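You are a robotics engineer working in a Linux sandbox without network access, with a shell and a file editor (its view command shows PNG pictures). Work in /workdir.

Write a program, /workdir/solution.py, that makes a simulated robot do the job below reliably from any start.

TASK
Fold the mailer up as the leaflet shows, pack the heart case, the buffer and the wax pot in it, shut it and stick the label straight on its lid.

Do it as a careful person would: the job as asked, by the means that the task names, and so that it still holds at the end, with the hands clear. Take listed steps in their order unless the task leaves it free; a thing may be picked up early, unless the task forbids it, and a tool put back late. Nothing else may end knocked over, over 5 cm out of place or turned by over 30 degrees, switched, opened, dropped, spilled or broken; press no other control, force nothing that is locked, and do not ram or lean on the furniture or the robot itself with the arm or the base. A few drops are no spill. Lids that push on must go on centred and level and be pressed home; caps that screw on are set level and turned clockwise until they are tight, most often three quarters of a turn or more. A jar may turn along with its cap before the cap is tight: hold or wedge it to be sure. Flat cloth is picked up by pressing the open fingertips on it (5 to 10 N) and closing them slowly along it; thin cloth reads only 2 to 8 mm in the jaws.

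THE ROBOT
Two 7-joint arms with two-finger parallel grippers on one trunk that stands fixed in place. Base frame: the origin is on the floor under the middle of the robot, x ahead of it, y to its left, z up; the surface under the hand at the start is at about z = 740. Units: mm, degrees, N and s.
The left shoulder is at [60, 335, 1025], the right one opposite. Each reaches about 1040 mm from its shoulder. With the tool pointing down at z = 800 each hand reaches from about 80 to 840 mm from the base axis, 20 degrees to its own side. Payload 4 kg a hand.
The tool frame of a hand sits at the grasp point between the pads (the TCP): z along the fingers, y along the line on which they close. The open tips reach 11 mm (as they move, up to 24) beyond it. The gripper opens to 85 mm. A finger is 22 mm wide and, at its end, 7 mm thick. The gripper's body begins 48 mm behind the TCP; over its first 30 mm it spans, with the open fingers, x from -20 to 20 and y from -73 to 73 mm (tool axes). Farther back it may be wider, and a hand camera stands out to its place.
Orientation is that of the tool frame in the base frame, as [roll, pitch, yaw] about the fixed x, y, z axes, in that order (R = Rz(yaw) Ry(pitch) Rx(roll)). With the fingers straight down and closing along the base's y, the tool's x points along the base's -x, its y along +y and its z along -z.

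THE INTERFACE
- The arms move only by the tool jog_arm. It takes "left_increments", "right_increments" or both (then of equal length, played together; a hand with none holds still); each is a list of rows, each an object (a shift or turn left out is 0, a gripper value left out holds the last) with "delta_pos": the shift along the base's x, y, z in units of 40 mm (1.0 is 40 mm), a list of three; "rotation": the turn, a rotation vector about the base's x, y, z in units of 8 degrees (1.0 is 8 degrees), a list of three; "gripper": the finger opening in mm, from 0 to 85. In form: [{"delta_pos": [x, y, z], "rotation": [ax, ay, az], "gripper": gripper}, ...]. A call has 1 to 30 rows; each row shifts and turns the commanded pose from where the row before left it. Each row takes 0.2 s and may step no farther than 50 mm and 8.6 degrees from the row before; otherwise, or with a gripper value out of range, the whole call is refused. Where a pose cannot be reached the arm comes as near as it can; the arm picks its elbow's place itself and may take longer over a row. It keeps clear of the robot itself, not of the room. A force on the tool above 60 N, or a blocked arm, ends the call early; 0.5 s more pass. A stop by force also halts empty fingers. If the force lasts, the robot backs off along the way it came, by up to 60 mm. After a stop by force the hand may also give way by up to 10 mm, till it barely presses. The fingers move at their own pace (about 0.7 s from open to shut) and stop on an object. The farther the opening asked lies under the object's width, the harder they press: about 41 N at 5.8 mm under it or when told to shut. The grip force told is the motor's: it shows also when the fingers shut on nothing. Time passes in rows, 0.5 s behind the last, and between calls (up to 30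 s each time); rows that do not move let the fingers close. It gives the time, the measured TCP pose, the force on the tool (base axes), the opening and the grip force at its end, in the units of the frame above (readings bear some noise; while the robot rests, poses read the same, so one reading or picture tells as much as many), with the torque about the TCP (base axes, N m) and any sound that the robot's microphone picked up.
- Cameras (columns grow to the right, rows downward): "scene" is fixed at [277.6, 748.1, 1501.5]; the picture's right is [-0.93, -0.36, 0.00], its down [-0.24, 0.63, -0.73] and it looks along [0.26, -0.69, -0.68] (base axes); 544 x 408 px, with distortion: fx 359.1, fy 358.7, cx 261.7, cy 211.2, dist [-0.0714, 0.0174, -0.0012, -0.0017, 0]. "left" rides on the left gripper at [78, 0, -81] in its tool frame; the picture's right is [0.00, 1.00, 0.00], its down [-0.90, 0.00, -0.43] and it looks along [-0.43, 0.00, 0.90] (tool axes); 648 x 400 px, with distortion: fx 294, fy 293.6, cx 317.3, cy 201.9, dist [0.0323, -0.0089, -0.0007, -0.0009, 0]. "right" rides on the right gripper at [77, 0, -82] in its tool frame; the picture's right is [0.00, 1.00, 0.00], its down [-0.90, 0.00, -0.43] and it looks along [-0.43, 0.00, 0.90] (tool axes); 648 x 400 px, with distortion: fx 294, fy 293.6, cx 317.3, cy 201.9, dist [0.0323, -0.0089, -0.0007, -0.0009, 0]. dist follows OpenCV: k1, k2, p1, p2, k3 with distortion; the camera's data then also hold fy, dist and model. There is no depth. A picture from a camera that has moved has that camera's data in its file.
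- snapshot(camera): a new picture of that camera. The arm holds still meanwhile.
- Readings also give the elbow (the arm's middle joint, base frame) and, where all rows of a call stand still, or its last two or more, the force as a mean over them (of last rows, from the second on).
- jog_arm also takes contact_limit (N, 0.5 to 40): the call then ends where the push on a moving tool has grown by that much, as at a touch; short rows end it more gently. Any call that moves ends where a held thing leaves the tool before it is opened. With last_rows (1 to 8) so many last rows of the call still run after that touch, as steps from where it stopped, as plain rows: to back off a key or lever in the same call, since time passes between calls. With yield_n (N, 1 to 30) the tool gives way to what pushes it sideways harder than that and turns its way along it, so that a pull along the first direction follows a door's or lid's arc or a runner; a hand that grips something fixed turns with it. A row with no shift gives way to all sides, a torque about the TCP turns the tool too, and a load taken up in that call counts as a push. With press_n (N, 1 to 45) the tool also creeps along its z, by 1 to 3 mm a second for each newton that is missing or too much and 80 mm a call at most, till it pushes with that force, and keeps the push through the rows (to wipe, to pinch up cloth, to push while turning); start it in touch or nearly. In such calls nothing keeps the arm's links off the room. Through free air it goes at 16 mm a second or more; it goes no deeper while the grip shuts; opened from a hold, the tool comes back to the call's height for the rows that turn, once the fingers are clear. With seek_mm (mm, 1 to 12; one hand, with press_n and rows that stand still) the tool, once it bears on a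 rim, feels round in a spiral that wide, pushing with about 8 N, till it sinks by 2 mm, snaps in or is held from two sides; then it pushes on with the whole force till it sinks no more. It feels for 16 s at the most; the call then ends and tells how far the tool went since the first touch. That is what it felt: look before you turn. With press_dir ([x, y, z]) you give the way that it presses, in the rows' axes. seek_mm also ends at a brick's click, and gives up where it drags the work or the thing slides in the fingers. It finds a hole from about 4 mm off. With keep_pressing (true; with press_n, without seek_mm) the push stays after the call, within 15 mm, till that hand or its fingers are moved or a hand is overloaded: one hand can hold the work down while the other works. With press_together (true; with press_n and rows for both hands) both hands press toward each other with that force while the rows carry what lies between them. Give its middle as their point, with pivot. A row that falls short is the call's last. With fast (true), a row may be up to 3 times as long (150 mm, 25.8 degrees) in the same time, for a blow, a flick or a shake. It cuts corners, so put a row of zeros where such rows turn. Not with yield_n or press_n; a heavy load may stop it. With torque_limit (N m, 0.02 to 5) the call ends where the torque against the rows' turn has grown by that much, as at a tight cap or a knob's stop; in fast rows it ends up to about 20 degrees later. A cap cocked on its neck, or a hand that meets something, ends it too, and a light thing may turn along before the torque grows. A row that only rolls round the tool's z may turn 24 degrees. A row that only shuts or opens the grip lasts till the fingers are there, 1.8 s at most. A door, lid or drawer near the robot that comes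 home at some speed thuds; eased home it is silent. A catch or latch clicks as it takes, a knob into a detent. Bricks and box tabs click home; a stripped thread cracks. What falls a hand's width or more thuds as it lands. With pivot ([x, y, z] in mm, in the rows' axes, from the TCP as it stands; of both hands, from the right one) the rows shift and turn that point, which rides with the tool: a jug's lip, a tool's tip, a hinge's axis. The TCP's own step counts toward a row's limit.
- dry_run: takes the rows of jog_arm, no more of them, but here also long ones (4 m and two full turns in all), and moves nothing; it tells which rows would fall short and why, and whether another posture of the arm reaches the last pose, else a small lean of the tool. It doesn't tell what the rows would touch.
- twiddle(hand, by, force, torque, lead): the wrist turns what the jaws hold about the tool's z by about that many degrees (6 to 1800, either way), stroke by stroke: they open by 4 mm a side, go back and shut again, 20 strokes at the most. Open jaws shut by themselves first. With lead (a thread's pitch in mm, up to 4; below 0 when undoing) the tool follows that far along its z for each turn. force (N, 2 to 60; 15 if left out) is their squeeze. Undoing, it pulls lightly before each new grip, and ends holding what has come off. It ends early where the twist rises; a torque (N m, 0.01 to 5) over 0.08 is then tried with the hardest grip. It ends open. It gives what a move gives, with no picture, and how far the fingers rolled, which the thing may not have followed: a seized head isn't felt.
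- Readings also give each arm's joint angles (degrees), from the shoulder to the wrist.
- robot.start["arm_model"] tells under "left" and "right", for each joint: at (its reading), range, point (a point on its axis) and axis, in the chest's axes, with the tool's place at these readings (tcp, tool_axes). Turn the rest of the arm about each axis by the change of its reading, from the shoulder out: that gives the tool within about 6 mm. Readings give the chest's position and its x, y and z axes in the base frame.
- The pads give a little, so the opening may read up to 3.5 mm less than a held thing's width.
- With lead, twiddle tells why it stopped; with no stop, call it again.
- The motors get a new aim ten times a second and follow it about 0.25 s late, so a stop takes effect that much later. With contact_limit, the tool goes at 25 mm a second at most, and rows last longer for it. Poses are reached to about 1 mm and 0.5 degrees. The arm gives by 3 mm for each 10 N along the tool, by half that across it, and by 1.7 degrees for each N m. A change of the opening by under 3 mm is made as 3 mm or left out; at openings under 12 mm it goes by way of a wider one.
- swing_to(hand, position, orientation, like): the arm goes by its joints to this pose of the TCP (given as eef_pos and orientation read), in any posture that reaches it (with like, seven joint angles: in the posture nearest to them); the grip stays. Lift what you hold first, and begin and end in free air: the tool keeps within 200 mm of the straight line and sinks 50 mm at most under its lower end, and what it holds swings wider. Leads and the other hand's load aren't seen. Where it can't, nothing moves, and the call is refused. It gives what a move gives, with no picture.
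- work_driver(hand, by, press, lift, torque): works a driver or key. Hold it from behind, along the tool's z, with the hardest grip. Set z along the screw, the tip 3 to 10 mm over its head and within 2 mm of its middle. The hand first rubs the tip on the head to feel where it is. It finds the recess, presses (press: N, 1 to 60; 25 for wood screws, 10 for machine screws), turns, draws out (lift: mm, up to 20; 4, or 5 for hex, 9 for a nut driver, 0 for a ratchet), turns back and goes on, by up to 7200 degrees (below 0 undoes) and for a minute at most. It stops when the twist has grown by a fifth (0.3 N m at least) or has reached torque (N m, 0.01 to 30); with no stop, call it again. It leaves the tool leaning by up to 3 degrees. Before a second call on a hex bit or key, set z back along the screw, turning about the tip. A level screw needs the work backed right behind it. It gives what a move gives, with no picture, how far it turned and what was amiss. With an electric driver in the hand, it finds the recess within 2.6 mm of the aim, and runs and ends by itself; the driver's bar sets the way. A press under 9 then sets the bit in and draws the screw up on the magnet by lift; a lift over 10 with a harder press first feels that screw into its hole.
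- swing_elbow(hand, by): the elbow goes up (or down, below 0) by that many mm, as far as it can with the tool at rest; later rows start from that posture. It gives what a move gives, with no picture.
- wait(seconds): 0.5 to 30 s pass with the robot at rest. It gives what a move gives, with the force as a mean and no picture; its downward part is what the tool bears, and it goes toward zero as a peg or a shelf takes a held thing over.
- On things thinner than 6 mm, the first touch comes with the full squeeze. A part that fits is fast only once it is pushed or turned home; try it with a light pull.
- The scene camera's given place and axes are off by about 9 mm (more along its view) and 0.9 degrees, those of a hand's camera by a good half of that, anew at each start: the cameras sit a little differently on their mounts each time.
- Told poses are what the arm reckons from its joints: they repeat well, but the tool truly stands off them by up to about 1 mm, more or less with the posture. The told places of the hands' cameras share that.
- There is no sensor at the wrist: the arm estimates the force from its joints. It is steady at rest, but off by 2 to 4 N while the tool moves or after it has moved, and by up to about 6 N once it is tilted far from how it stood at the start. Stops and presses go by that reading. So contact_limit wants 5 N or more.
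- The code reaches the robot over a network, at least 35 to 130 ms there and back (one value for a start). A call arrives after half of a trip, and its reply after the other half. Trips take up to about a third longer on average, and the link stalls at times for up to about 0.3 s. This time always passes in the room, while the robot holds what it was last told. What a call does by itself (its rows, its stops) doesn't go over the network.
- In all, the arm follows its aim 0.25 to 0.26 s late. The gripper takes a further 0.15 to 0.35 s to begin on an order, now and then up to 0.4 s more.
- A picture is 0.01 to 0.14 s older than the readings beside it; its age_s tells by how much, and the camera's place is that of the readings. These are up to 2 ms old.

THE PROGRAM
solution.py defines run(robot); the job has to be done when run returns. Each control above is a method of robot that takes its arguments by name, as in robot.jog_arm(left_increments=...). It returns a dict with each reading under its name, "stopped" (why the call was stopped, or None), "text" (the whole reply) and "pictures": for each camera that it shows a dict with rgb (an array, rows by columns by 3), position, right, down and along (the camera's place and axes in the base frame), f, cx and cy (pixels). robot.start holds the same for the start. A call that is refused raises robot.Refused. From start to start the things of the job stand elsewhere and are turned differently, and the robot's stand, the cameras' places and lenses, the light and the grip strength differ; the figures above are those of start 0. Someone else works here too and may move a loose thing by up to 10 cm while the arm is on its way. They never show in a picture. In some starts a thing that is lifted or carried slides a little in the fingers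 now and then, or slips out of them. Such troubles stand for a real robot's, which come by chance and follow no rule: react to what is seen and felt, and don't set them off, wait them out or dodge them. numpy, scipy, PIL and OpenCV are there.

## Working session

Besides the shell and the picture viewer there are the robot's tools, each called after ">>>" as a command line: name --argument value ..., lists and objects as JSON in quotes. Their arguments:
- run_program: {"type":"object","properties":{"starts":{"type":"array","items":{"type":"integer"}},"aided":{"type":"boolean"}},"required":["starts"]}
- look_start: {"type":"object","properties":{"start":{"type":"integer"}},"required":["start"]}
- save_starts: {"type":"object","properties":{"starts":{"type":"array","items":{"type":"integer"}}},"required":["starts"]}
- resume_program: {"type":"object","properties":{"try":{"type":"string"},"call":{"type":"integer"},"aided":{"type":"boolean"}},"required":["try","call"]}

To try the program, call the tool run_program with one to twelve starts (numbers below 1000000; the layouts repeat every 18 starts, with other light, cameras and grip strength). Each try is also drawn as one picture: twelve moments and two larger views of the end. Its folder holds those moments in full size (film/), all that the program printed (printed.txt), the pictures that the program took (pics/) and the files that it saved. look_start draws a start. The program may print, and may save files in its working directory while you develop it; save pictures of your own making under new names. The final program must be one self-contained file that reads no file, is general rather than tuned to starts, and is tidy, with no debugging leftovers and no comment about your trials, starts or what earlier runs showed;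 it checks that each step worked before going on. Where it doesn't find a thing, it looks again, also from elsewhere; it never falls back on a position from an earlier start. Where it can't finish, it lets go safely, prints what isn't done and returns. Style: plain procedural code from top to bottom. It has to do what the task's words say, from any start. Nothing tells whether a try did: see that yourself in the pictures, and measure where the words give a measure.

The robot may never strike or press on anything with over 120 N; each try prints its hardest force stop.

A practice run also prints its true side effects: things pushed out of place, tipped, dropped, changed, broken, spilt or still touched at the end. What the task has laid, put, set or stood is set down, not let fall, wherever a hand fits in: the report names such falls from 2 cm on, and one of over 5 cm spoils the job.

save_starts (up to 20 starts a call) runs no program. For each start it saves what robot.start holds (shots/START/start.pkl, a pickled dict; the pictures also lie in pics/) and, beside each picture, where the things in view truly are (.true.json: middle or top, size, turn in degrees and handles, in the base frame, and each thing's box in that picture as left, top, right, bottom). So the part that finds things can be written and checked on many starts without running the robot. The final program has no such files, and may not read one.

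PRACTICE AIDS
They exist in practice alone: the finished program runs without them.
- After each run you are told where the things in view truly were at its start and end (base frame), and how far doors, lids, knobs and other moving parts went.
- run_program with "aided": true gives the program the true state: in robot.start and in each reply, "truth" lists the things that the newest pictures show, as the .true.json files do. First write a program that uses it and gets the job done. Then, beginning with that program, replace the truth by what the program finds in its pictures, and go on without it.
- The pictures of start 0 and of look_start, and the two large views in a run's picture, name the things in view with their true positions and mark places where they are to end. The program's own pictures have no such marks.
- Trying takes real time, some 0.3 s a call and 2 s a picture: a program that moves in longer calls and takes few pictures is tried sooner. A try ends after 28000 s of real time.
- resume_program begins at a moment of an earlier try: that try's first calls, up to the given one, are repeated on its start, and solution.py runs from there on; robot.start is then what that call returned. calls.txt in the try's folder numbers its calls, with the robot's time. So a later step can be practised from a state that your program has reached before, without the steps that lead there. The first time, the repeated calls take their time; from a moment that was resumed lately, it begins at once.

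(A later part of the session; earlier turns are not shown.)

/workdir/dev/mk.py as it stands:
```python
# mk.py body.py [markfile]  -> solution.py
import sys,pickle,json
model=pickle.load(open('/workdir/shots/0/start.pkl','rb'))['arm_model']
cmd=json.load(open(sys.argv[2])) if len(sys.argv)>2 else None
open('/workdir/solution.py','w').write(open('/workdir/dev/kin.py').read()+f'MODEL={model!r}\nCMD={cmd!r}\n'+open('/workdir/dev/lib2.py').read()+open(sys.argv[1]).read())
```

```bash
cd /workdir; ls; ls dev; wc -l dev/*.py; cat dev/b.sh; cat dev/lib2.py
```

```text
dev
pics
runs
shots
solution.py
start0
b.sh
base.py
cam.py
e1.py
e2.py
e3.py
g1.py
g2.py
g3.py
g4.py
g5.py
g6.py
g7.py
g8.py
geo.py
kin.py
last.sh
layouts.py
leaf.py
lib0.py
lib1.py
lib2.py
mk.py
mont.py
p1.py
p2.py
pr.sh
s1.py
s10.py
s11.py
s12.py
s2.py
s3.py
s4.py
s5.py
s6.py
s7.py
s8.py
s9.py
t1.py
  256 dev/base.py
   26 dev/cam.py
   41 dev/e1.py
   23 dev/e2.py
   65 dev/e3.py
   12 dev/g1.py
   12 dev/g2.py
   16 dev/g3.py
   23 dev/g4.py
   20 dev/g5.py
    8 dev/g6.py
   22 dev/g7.py
    8 dev/g8.py
   72 dev/geo.py
   47 dev/kin.py
   29 dev/layouts.py
   16 dev/leaf.py
   22 dev/lib0.py
   66 dev/lib1.py
  100 dev/lib2.py
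    5 dev/mk.py
   16 dev/mont.py
   76 dev/p1.py
   74 dev/p2.py
   19 dev/s1.py
   85 dev/s10.py
   55 dev/s11.py
   50 dev/s12.py
   46 dev/s2.py
   39 dev/s3.py
   27 dev/s4.py
   50 dev/s5.py
   45 dev/s6.py
   63 dev/s7.py
   81 dev/s8.py
   76 dev/s9.py
    5 dev/t1.py
 1696 total
# b.sh body [mark]
cat /workdir/dev/base.py $1 > /tmp/body.py; python /workdir/dev/mk.py /tmp/body.py $2
import numpy as np, cv2, json, time
from scipy.spatial.transform import Rotation as Rot
HANDS=('left','right')
DOWN=Rot.from_matrix(np.diag([-1.,1,-1]))
def Rx(a): return Rot.from_euler('x',a,degrees=True)
def Ry(a): return Rot.from_euler('y',a,degrees=True)
def Rz(a): return Rot.from_euler('z',a,degrees=True)
def cosd(a): return np.cos(np.radians(a))
def sind(a): return np.sin(np.radians(a))
S={}
def reach(g): return np.sqrt(57**2-(g/2-6)**2)-32.7
def measured(h):
    return np.array(S['r'][h+'_eef_pos'],float), Rot.from_euler('xyz', S['r'][h+'_orientation'], degrees=True)
def begin(robot,cmd=None):
    S['robot']=robot; S['r']=robot.start; S['T']={}; S['t0']=time.time(); S['n']=0
    for h in HANDS:
        p,r=measured(h); g=S['r'][h+'_opening']
        S[h]=(p,r,min(85,max(0,round(g))))
    note(robot.start)
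    S['model']=robot.start.get('arm_model',MODEL)
    if cmd:
        S['n']=cmd['n']; S['o']=np.array(cmd['o']); S['R']=Rot.from_quat(cmd['R'])
        for h in HANDS: S[h]=(np.array(cmd[h][0]),Rot.from_quat(cmd[h][1]),cmd[h][2])
def mark(tag):
    d={'n':S['n'],'o':S['o'].tolist(),'R':S['R'].as_quat().tolist()}
    for h in HANDS: d[h]=[S[h][0].tolist(),S[h][1].as_quat().tolist(),S[h][2]]
    json.dump(d,open(f'mark_{tag}.json','w')); print('MARK',tag,S['n'])
def note(r):
    for t in r.get('truth',[]) or []: S['T'][t['name']]=t
    S['seen']=[t['name'] for t in r.get('truth',[]) or []]
def true_frame():
    t=S['T']['mailer']; set_frame(t['centre'][0],t['centre'][1],t['yaw']+90)
def set_frame(x,y,a,z=0,tilt=0):
    S['R']=Rz(a)*Ry(-tilt); S['o']=np.array([x,y,740.+z])+Rz(a).apply([-59,0,0])+S['R'].apply([59,0,0])
def at(u,v,w,rot=None,g=0,y=0,x=0):
    """pose whose fingertip point is at (u,v,w) of the mailer"""
    r=S['R']*(rot if rot is not None else Rz(0))*DOWN
    return (S['o']+S['R'].apply([u,v,w])-r.apply([x,y,reach(g)]),r,g)
def shifted(h,d,g=None):
    p,r,g0=S[h]; return (p+S['R'].apply(d),r,g0 if g is None else g)
def backed(h,d,g=None):
    p,r,g0=S[h]; return (p-r.apply([0,0,d]),r,g0 if g is None else g)
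def tip(h):
    p,r=measured(h); g=S['r'][h+'_opening']
    return S['R'].inv().apply(p+r.apply([0,0,reach(g)])-S['o'])
def move(left=None,right=None,step=45,turn=8.4,hold=0,**kw):
    paths={h:([w] if isinstance(w,tuple) else list(w)) for h,w in zip(HANDS,(left,right)) if w is not None}
    n=max(map(len,paths.values()))
    rows={h:[] for h in paths}
    for k in range(n):
        seg={}
        for h,w in paths.items():
            p1,r1,g1=w[min(k,len(w)-1)]; p0,r0,g0=S[h]
            seg[h]=(p1-p0,(r1*r0.inv()).as_rotvec(degrees=True),g1); S[h]=(p1,r1,g1)
        m=int(max(1,*[np.ceil(max(np.linalg.norm(d)/step,np.linalg.norm(a)/turn)-1e-6) for d,a,g in seg.values()]))
        for h,(d,a,g) in seg.items():
            rows[h]+=[{'delta_pos':(d/m/40).tolist(),'rotation':(a/m/8).tolist(),'gripper':float(g)}]*m
    for h in rows: rows[h]+=[{'gripper':float(S[h][2])}]*hold
    total=len(next(iter(rows.values())))
    for i in range(0,total,30):
        r=S['r']=S['robot'].jog_arm(**{h+'_increments':rows[h][i:i+30] for h in rows},**kw); S['n']+=1
        note(r)
        if r['stopped']:
            print('STOP',r['stopped'][:150])
            for h in rows: S[h]=(*measured(h),S[h][2])
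            if 'contact_limit' not in kw and 'left the tool' not in r['stopped']: show('stopped'); raise Halt()
            break
        for h in rows:
            if i+30>=total and (np.linalg.norm(measured(h)[0]-S[h][0])>28 or np.degrees((measured(h)[1]*S[h][1].inv()).magnitude())>6):
                show('FELL SHORT '+h,1); print(r['text']); raise Halt()
    return r
class Halt(Exception): pass
def grip(h,g): return move(**{h:(S[h][0],S[h][1],g)})
def show(tag,joints=False):
    r=S['r']
    s=f"#{S['n']} t{r['time_s']:.0f} {tag}:"
    for h in HANDS:
        s+=f" {h[0].upper()}{np.round(tip(h),1).tolist()} g{r[h+'_opening']:.1f} F{np.round(S['R'].inv().apply(r[h+'_wrist_force'])).astype(int).tolist()}"
        e=np.degrees((measured(h)[1]*S[h][1].inv()).magnitude())
        if e>2: s+=f' ROT{e:.0f}'
    print(s.replace(', ',','),'gap %.0f/%.0f'%clearance(S['model'],r))
    if joints: print('     ',*[str(np.round(r[h+'_joint angles']).astype(int).tolist())+str(np.round(r[h+'_elbow']).astype(int).tolist()) for h in HANDS])
    extra=[l for l in r['text'].split('\n') if not l.startswith(('left','right','chest','time_s','stopped','stops so'))]
    if extra: print('   ',' | '.join(extra)[:300])
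    angles()
def angles():
    short=lambda n:''.join(w[0] for w in n.split()[1:]) if n not in('mailer lid',) else 'lid'
    if 'mailer' not in S['T']: return
    m=S['T']['mailer']
    print('     ',np.array(m['centre']).astype(int).tolist(),m['yaw']+90,m.get('tilt'),' '.join(f"{short(n)}={S['T'][n]['now']:.0f}" for n in sorted(S['seen']) if abs(S['T'][n].get('now',0))>1))
def snap(c):
    r=S['robot'].snapshot(camera=c); S['n']+=1; note(r); return r['pictures'][c]

def pause(t):
    S['r']=S['robot'].wait(seconds=t); S['n']+=1; note(S['r'])
def lean(l,az,roll,s=1): return Rz(-az*s)*Rx(-l*s)*Rz(roll*s)
def swing(h,pose,like):
    p,r,g=pose
    S['r']=S['robot'].swing_to(hand=h,position=p.tolist(),orientation=r.as_euler('xyz',degrees=True).tolist(),like=like); S['n']+=1; note(S['r'])
    S[h]=(p,r,S[h][2])
```

```bash
cd /workdir; cat dev/base.py
```

```text
def turned(pose,pivot,rot):
    p,r,g=pose; c=S['o']+S['R'].apply(pivot); q=S['R']*rot*S['R'].inv()
    return (c+q.apply(p-c),q*r,g)
def jaw(pose,g): return (pose[0],pose[1],g)
def rolled(pose,rho): return turned(pose,[0,-149*np.sign(rho),0],Rx(rho))
def front_wall():
    G=50; Y=G/2+3.5; V=0
    LR=lean(45,0,180)
    swing('left',at(45,120,200,lean(30,0,180)),[0,45,-15,90,10,50,-30])
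    move(left=[at(45,45,110,LR),at(45,42,16,LR)],right=[at(-155,V,100,g=G),at(-155,V,12,g=G)])
    move(left=at(35,43,-12,LR),right=at(-152,V,0,Rz(-5),g=G),step=9); show('down')
    move(right=[at(-135,V+Y,0,Rz(-5),g=G,y=Y)],step=4)
    move(right=[at(-140,V-Y,0,Rz(-5)*Rx(10),g=G,y=-Y),at(-134,V-Y,0.3,Rz(5)*Rx(10),g=G,y=-Y)],turn=3); show('yaw')
    move(right=[at(u,V-Y,w,Rz(5)*Rx(10),g=G,y=-Y) for u,w in [(-131,14),(-120,30)]]+[at(u,V,w,g=G) for u,w in [(-100,48),(-70,58),(-48,56),(-30,47),(-17,33),(-14,27)]],step=14); show('lift')
    pause(7); show('held')
    move(right=[at(u,V,w,g=G+4) for u,w in [(-48,56),(-90,65)]],step=20); show('free')
HOLD=Rx(10)*Rz(-90)
def holder(rho=0): return rolled(at(-59,-30,42,HOLD),rho)
def take_front(u=-62):
    move(right=[at(u,-40,100,HOLD,g=54),at(u,-30,44,HOLD,g=54)],step=35)
    move(right=holder(),hold=2); show('grip',1)
def drag(x,y,a):
    move(left=[shifted('left',[0,10,40]),at(90,200,110,lean(60,8,180))],right=[at(-85,-10,105,g=54)])
    take_front()
    set_frame(x,y,a,z=2); p2=holder(); set_frame(x,y,a)
    move(right=[p2,holder()],step=20,turn=5); show('dragged',1)
def backgrip(th,rho=0,g=0,out=0):
    p=at(114+out*sind(15),80+out*cosd(15),1.35,lean(90,15,180))
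    return jaw(rolled(turned(p,[59,0,1.35],Ry(-th)),rho),g)
def back_wall():
    move(left=backgrip(0,17,36,95),right=holder(17),turn=5); show('rolled',1); snap('left')
    move(left=backgrip(0,17,36),step=30); grip('left',0); show('gripped',1)
    P=[(15,17),(30,16),(45,13),(60,9),(75,4),(90,0)]
    move(left=[backgrip(*p) for p in P],right=[holder(p[1]) for p in P],turn=6); show('up',1)
    move(left=shifted('left',[0,0,-4]))
    grip('right',44); move(right=backed('right',65)); show('R off')
def ear(s,e,th,roll,out=0,D=38):
    off=11*abs(cosd(th))+4.5*sind(th)+1.35+out
    return at(e*(59-D*sind(th)+off*cosd(th)),s*(95+D*cosd(th)+off*sind(th)),14,lean(50,0,roll,s))
def fold_ear(s,e,roll):
    h='left' if s>0 else 'right'
    move(**{h:[at(e*100,s*185,40,lean(50,0,roll,s)),ear(s,e,0,roll,26)]})
    move(**{h:[ear(s,e,th,roll) for th in(10,30,50,70,90,110,130,145,160)]},step=14,hold=12); show('ear160')
    move(**{h:[ear(s,e,th,roll,3) for th in(130,100,70)]+[at(e*20,s*185,45,lean(50,0,roll,s))]},step=30); show('ear free')
def flap(s,A,B,l,g,D=42,u=-12,dv=0):
    gam=A+2*B; roll=180 if s>0 else 0; tilt=18*min(1,A/90)*(s>0)
    c=np.array([98,1.35])+75*np.array([cosd(A),sind(A)])+7*np.array([cosd(A+B),sind(A+B)])
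    p=c+D*np.array([cosd(gam),sind(gam)])+5*np.array([sind(gam),-cosd(gam)])
    return at(u,s*(p[0]+dv),p[1],Ry(-tilt)*lean(l,0,roll,s),g=g,y=g/2+3.5)
def under(s,hold):
    h,o=HANDS[::s]; roll=180 if s>0 else 0
    move(**{h:[at(-12,s*285,45,lean(53,0,roll,s)),at(-12,s*280,16,lean(53,0,roll,s))],o:[hold,rolled(hold,-10) if s<0 else turned(hold,[0,-99.5,0],Rx(11.5))]}); show('rolled',1)
    move(**{h:at(-12,s*226,16,lean(53,0,roll,s))},step=30)
    move(**{h:flap(s,20,0,53,0),o:hold},turn=4); show('under')
def roll_over(s):
    h='left' if s>0 else 'right'
    go=lambda P,**k: move(**{h:[flap(s,*a) for a in P]},**k)
    go([(32,1,53,0),(45,2,52,0),(60,4,50,0),(75,6,45,0),(90,8,40,0)],step=20); show('A90',1)
    go([(90,14,36,12),(90,20,32,24),(90,26,29,36),(90,32,26,48),(90,38,23,58),(90,45,20,62)],step=20); show('B45',1); mark('B45'+h)
    go([(90,51,18,59),(90,56,15,55),(90,62,12,49),(90,68,10,42)],step=20); show('B68')
    go([(90,74,8,34),(90,80,5,26),(90,85,2,18)],step=20); show('B85')
    go([(90,90,0,9.7)]); show('B90')
    grip(h,0); show('pinch',1)
def brief(tag,h='right'):
    r=S['r']; T=S['T']; A,B,C=[T[f'mailer {h} '+n]['now'] for n in('outer wall','wall top','inner wall')]
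    extra=[l for l in r['text'].split('\n') if not l.startswith(('left','right','chest','time_s','stopped','stops so'))]
    v=98+75*cosd(A)+8*cosd(A+B)+76.6*cosd(A+B+C); w=1.35+75*sind(A)+8*sind(A+B)+76.6*sind(A+B+C)
    print(f"#{S['n']} {tag} {tip(h).round(1)} g{r[h+'_opening']} f{r[h+'_finger_force']} F{np.round(r[h+'_wrist_force'])} {A} {B} {C} tab {v:.1f} {w:.1f}",*extra)
def roll_over(s):
    h='left' if s>0 else 'right'
    go=lambda P,**k: move(**{h:[flap(s,*a) for a in P]},**k)
    go([(32,1,53,0),(45,2,52,0),(60,4,50,0),(75,6,45,0),(90,8,40,0)],step=20); show('A90',1)
    go([(90,14,36,12),(90,20,32,24),(90,26,29,36),(90,32,26,48),(90,38,23,58),(90,45,20,62)],step=20); show('B45',1); mark('B45'+h)
    roll_down(s)
def roll_down(s):
    h='left' if s>0 else 'right'; R=Ry(-18)*Rz(180) if s>0 else Rz(0)
    go=lambda P,**k: move(**{h:[flap(s,*a) for a in P]},**k)
    go([(90,51,18,59),(90,56,15,55),(90,62,12,49),(90,68,10,42),(90,74,8,34),(90,80,5,26),(90,85,2,18)],step=20); brief('B85',h)
    move(**{h:at(-12,s*94.5,35,R,g=8)},hold=3); brief('pinch',h)
    move(**{h:at(-12,s*94.5,14,R,g=8)},step=4); brief('drag',h)
    move(**{h:at(-12,s*94.5,27,R,g=8)}); grip(h,20)
    move(**{h:[at(-12,s*94.5,95,R,g=20)]}); brief('up',h)
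    move(**{h:at(0,s*94.5,88,R)},hold=2)
    move(**{h:at(0,s*94.5,66+3*(s>0),R)},step=4); brief('press',h)
    move(**{h:at(0,s*94.5,95,R)}); brief('off',h)
def left_side():
    hold=at(0,-94,45)
    move(right=[at(0,-94,95,g=26)],hold=1); move(right=jaw(hold,26)); grip('right',0); brief('hold')
    move(left=backgrip(90,0,0)); grip('left',36); move(left=backgrip(90,0,36,95)); show('L out',1); mark('Lout')
    move(left=[at(40,200,70,lean(70,0,300)),at(-20,195,60,lean(50,0,360))]); show('turned',1)
    fold_ear(1,-1,360); fold_ear(1,1,360); show('ears',1); mark('Lears')
    move(left=[at(0,230,80,lean(53,0,270)),at(-12,285,60,lean(53,0,180))]); show('turned',1)
    under(1,hold); roll_over(1); mark('left')
def roll_down(s):
    h='left' if s>0 else 'right'
    go=lambda P,**k: move(**{h:[flap(s,*a) for a in P]},**k)
    go([(90,51,18,59),(90,56,15,55),(90,62,12,49),(90,68,10,42),(90,74,8,34),(90,80,5,26),(90,85,2,18)],step=20); brief('B85',h); mark('B85'+h)
    seat(s)
def seat(s):
    h='left' if s>0 else 'right'; R=Ry(-18)*Rz(180) if s>0 else Rz(0); w0=15.5 if s>0 else 5.5
    move(**{h:at(-12,s*94.5,35,R,g=6)},hold=3); brief('pinch',h)
    move(**{h:at(-12,s*94.5,w0-15,R,g=6)},step=5); brief('drag',h)
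    grip(h,13); brief('pressed',h)
    move(**{h:at(-12,s*94.5,40,R,g=13)},step=20); brief('up',h)
def left_side():
    hold=at(-12,-94.5,40)
    grip('right',0); brief('hold')
    move(left=backgrip(90,0,0)); grip('left',36); move(left=backgrip(90,0,36,95)); show('L out',1); mark('Lout')
    move(left=[at(40,200,70,lean(70,0,300)),at(-20,195,60,lean(50,0,360))]); show('turned',1)
    fold_ear(1,-1,360); fold_ear(1,1,360); show('ears',1); mark('Lears')
    move(left=[at(0,230,80,lean(53,0,270)),at(-12,285,60,lean(53,0,180))]); show('turned',1)
    under(1,hold); roll_over(1); mark('left')
def left_side():
    grip('right',0); brief('hold')
    move(left=backgrip(90,0,0)); grip('left',36); move(left=backgrip(90,0,36,95)); show('L out',1); mark('Lout')
    left_rest()
def left_rest():
    hold=at(-12,-94.5,40)
    move(left=[at(30,210,100,lean(65,0,180)),at(-20,210,90,lean(50,0,270)),at(-60,195,60,lean(50,0,360))]); show('turned',1)
    fold_ear(1,-1,360); show('ear',1); fold_ear(1,1,360); show('ears',1); mark('Lears')
    move(left=[at(0,230,90,lean(53,0,270)),at(-12,285,60,lean(53,0,180))]); show('turned',1)
    under(1,hold); roll_over(1); mark('left')
def roll_over(s):
    h='left' if s>0 else 'right'
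    go=lambda P,**k: move(**{h:[flap(s,*a) for a in P]},**k)
    go([(32,1,53,0,44),(45,2,52,0,47),(60,4,50,0,50),(75,6,45,0,53),(90,8,40,0,56)],step=20); brief('A90',h); mark('A90'+h)
    go([(90,14,36,14,56),(90,20,32,28,56),(90,26,29,42,56),(90,32,26,56,55),(90,38,23,66,55),(90,45,20,72,54)],step=20); brief('B45',h)
    go([(90,51,18,69,54),(90,56,15,65,53),(90,62,12,58,53),(90,68,10,50,52)],step=20); brief('B68',h)
    go([(90,74,8,39,50)],step=20); brief('B74',h)
    go([(90,80,5,27,44)],step=20); brief('B80',h)
    go([(90,85,2,18,37)],step=20); brief('B85',h); mark('B85'+h)
    seat(s)
def seat(s):
    h='left' if s>0 else 'right'; R=Ry(-18)*Rz(180) if s>0 else Rz(0); w0=15.5 if s>0 else 5.5
    move(**{h:[at(-12,s*94.5,44,R,g=6),at(-12,s*94.5,47,R,g=6)]},hold=2); brief('pinch',h)
    move(**{h:at(-12,s*94.5,w0-15,R,g=6)},step=5); brief('drag',h)
    grip(h,13); brief('pressed',h)
    move(**{h:at(-12,s*94.5,40,R,g=13)},step=20); brief('up',h)
def astride(s,l,g,w=72,under=0):
    R=Ry(-18*(s>0))*lean(l,0,180*(s>0),s)
    p,r,_=at(-12-11.7*(s>0),s*99.35,w,R,g=g,y=-g/2)
    return (p+r.apply([0,0,38]),r,max(6,g-under))
def roll_over(s):
    h='left' if s>0 else 'right'
    go=lambda P,**k: move(**{h:[flap(s,*a) for a in P]},**k)
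    go([(32,1,53,0),(45,2,52,0),(60,4,50,0),(75,6,45,0),(90,8,40,0)],step=20); brief('A90',h); mark('A90'+h)
    go([(90,14,36,12),(90,20,32,24),(90,26,29,36),(90,32,26,48),(90,38,23,58),(90,45,20,62)],step=20); brief('B45',h); mark('B45'+h)
    roll_down(s)
def roll_down(s):
    h='left' if s>0 else 'right'
    go=lambda P,**k: move(**{h:[flap(s,*a) for a in P]},**k)
    go([(90,51,15,59),(90,56,9,55),(90,62,3,48)],step=20); brief('B62',h)
    move(**{h:[astride(s,-4,45,76),astride(s,-10,41,74),astride(s,-15,37)]}); brief('-15',h); mark('lean'+h)
    for l,g in[(-12,31),(-9,25),(-6,19),(-3,14),(0,9.7)]:
        move(**{h:astride(s,l,g,72,4)}); brief(f'l{l}',h)
    seat(s)
def seat(s):
    h='left' if s>0 else 'right'; R=Ry(-18)*Rz(180) if s>0 else Rz(0); w0=15.5 if s>0 else 5.5
    move(**{h:at(-12,s*94.5,w0-15,R,g=6)},step=5); brief('drag',h)
    grip(h,13); brief('pressed',h)
    move(**{h:at(-12,s*94.5,40,R,g=13)},step=20); brief('up',h)
def corner(s,g=0,out=0):
    return at(59,s*(58+out*.707),173+out*.707,lean(45,0,90,s),g=g)
def wing(s,ph,out=0,D=45):
    off=11*abs(cosd(ph))+3*sind(ph)+1.35+out
    return at(59-D*sind(ph)+off*cosd(ph),s*(87+D*cosd(ph)+off*sind(ph)),136,lean(65,-12*ph/180,180*(s>0),s))
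def fold_wing(s):
    h='left' if s>0 else 'right'
    move(**{h:[at(20,s*195,150,lean(65,0,180*(s>0),s)),at(90,s*190,140,lean(65,0,180*(s>0),s)),wing(s,0,12)]}); show('behind',1)
    move(**{h:[wing(s,a) for a in(10,30,50,70,90,110,130,145,160,170,178)]},step=14); show('wing',1)
    pause(4)
    move(**{h:[wing(s,a,4) for a in(150,120,90)]+[at(0,s*160,150,lean(65,0,180*(s>0),s))]},step=30); snap('scene'); show('free')
def wings():
    grip('right',24); move(left=jaw(S['left'],24))
    move(left=[backed('left',60),at(-20,150,140,lean(40,0,180))],right=[backed('right',60),at(-20,-150,200,lean(30,0,45,-1),g=30)])
    move(right=[corner(-1,30,90),corner(-1,30)]); grip('right',0); show('corner',1); mark('cornerR')
    fold_wing(1); mark('wingL')
    move(left=[at(10,170,220,lean(55,0,135),g=30),corner(1,30,90),corner(1,30)]); grip('left',0); show('corner',1)
    grip('right',30); move(right=[corner(-1,30,90),at(10,-190,200,lean(55,0,45,-1))]); mark('cornerL')
    fold_wing(-1); mark('wings')
def lidpt(th,ps,x,side,out=0,v=0):
    a=th+ps; n=1.35+out
    return at(59-114*sind(th)-x*sind(a)+n*cosd(a)-11*side,v,76.35+114*cosd(th)+x*cosd(a)+n*sind(a),Rz(180))
def steady(w): return at(-15,-96,w,lean(35,0,0,-1),g=14,y=7)
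def lidinfo(tag):
    r=S['r']; T=S['T']; extra=[l for l in r['text'].split('\n') if not l.startswith(('left','right','chest','time_s','stopped','stops so'))]
    print(f"#{S['n']} {tag} {tip('left').round(1)} F{np.round(r['left_wrist_force'])} R{np.round(r['right_wrist_force'])}",[(T['mailer '+n]['now'] if 'mailer '+n in S['seen'] else None) for n in('lid','tuck flap','left lid wing','right lid wing','front wall')],T['mailer']['centre'],T['mailer']['yaw'],*extra)
def shut():
    move(right=[steady(110),steady(82)]); move(right=steady(69),step=5); show('steady',1)
    grip('left',30); move(left=[corner(1,30,90),at(90,70,280,lean(15,0,135)),lidpt(0,0,100,-1,20),lidpt(0,0,28,-1,15)]); show('behind',1); mark('steady')
    for P in([(10,2,28),(20,5,28),(30,8,26)],[(40,10,24),(50,12,22)],[(60,14,20),(70,14,20),(78,14,22)]):
        move(left=[lidpt(*p,-1) for p in P],step=18); lidinfo(str(P[-1]))
    mark('over')
    for p in[(84,18,46),(84,45,46),(78,70,46),(68,88,46),(58,100,46),(51,106,46),(50,114,46),(57,110,46),(63,106,46)]:
        move(left=lidpt(*p,1),step=12); lidinfo(str(p))
    move(left=[shifted('left',[-8,0,5]),shifted('left',[-8,0,70]),lidpt(62,0,-14,-1,15)]); lidinfo('free'); mark('tucked')
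    for th in(70,80,88,91,94):
        move(left=lidpt(th,0,-14,-1),step=10); lidinfo(str(th))
    pause(2)
    move(left=shifted('left',[0,0,90])); lidinfo('off'); pause(5); snap('left'); lidinfo('wait'); mark('shut')
def shut():
    move(right=[steady(110),steady(82)]); move(right=steady(62),step=6); show('steady',1)
    grip('left',30); move(left=[corner(1,30,90),at(90,70,280,lean(15,0,135)),lidpt(0,0,100,-1,20),lidpt(0,0,28,-1,15)]); mark('steady')
    move(left=[lidpt(*p,-1) for p in[(10,2,28),(20,2,28),(30,2,26),(40,2,24),(50,2,24),(60,2,24),(70,2,28),(78,2,34)]],step=18); lidinfo('over')
    mark('over')
    for p in[(87,5,50),(87.5,28,50),(87,48,50),(85.5,60,50),(83,72,50),(75,82,50),(65,93,50),(57,101,50),(50,108,50),(49,115,50),(56,111,50),(61,107,50)]:
        move(left=lidpt(*p,1),step=12); lidinfo(str(p))
    move(left=[shifted('left',[-8,0,5]),shifted('left',[-8,0,70]),lidpt(62,0,-14,-1,15)]); lidinfo('free'); mark('tucked')
    for th in(70,80,88,91,94):
        move(left=lidpt(th,0,-14,-1),step=10); lidinfo(str(th))
    pause(2)
    move(left=shifted('left',[0,0,90])); lidinfo('off'); pause(5); snap('left'); lidinfo('wait'); mark('shut')
np.set_printoptions(suppress=True)
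def flapgrip(th,ps,g=0,out=0):
    p=at(59,22+out*sind(25),76.35+114+38+out*cosd(25),lean(25,0,90),g=g)
    return turned(turned(p,[59,0,190.35],Ry(-ps)),[59,0,76.35],Ry(-th))
def crease_flap():
    move(right=[steady(110),steady(82)]); move(right=steady(62),step=6)
    grip('left',24); move(left=[corner(1,24,50),flapgrip(0,0,24,40),flapgrip(0,0,24)]); grip('left',0); show('flap',1)
    move(left=[flapgrip(-a/8,a) for a in(16,32,48,64,80,96,112)],hold=6); show('creased',1)
    move(left=[flapgrip(-a/8,a) for a in(96,80,64)]); grip('left',24); move(left=flapgrip(-8,64,24,60)); show('let go',1)
    move(left=[at(-40,50,300,lean(10,0,135)),lidpt(0,60,50,-1,40)]); show('above',1); lidinfo('above'); mark('creased')
def shut():
    for p in[(0,62,60),(8,68,60),(16,74,60)]:
        move(left=lidpt(*p,-1),step=12); lidinfo(str(p))
    for p in[(22,80,46),(30,88,48),(37,97,50),(43,106,50),(48,115,50),(56,111,50),(61,107,50)]:
        move(left=lidpt(*p,1),step=12); lidinfo(str(p))
    move(left=[shifted('left',[-8,0,5]),shifted('left',[-8,0,70]),lidpt(58,0,-14,-1,15)]); lidinfo('free'); mark('tucked')
    for th in(70,80,88,91,94):
        move(left=lidpt(th,0,-14,-1),step=10); lidinfo(str(th))
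    pause(2)
    move(left=shifted('left',[0,0,90])); lidinfo('off'); pause(5); snap('left'); lidinfo('wait'); mark('shut')
def flapgrip(th,ps,g=0,out=0):
    p=at(59,10+out*sind(42),76.35+114+36+out*cosd(42),lean(42,0,90),g=g)
    return turned(turned(p,[59,0,190.35],Ry(-ps)),[59,0,76.35],Ry(-th))
def vee(th,ps,g=None,out=0,x=36):
    a=th+ps; n=1.35+out+7*max(0,cosd(a))
    u=59-114*sind(th)-x*sind(a)+n*cosd(a); w=76.35+114*cosd(th)+x*cosd(a)+n*sind(a)
    if g is None: g=59-(w-76.35)*np.tan(np.radians(th))+1.35/cosd(th)-u
    return at(u,0,w,Rz(90),g=g,y=g/2)
def crease_flap():
    move(right=[steady(110),steady(82)]); move(right=steady(62),step=6)
    grip('left',24); move(left=[corner(1,24,50),flapgrip(0,0,24,60),flapgrip(0,0,24)]); grip('left',0); show('flap',1)
    move(left=[flapgrip(-a/20,a) for a in(16,32,48,64,80,90,100)],hold=4); show('creased',1)
    move(left=[flapgrip(-a/20,a) for a in(85,70,56)]); grip('left',24); move(left=flapgrip(-3,56,24,60)); show('let go',1)
    move(left=[at(0,50,290,lean(15,0,90),g=40),vee(0,55,44,30)]); show('above',1); lidinfo('above'); mark('creased')
def shut():
    for p in[(0,60,44),(5,75,44),(9,90,42),(14,100),(25,103),(37,107),(47,111)]:
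        move(left=vee(*p),step=14); lidinfo(str(p))
    for a in(7,14,20):
        move(left=turned(vee(47,111),[59,0,76.35],Ry(-a))); lidinfo(str(a))
    grip('left',65); move(left=[backed('left',45),lidpt(55,0,-14,-1,20)]); lidinfo('free'); mark('tucked')
    for th in(70,80,88,91,94):
        move(left=lidpt(th,0,-14,-1),step=10); lidinfo(str(th))
    pause(2)
    move(left=shifted('left',[0,0,90])); lidinfo('off'); pause(5); snap('left'); lidinfo('wait'); mark('shut')
```

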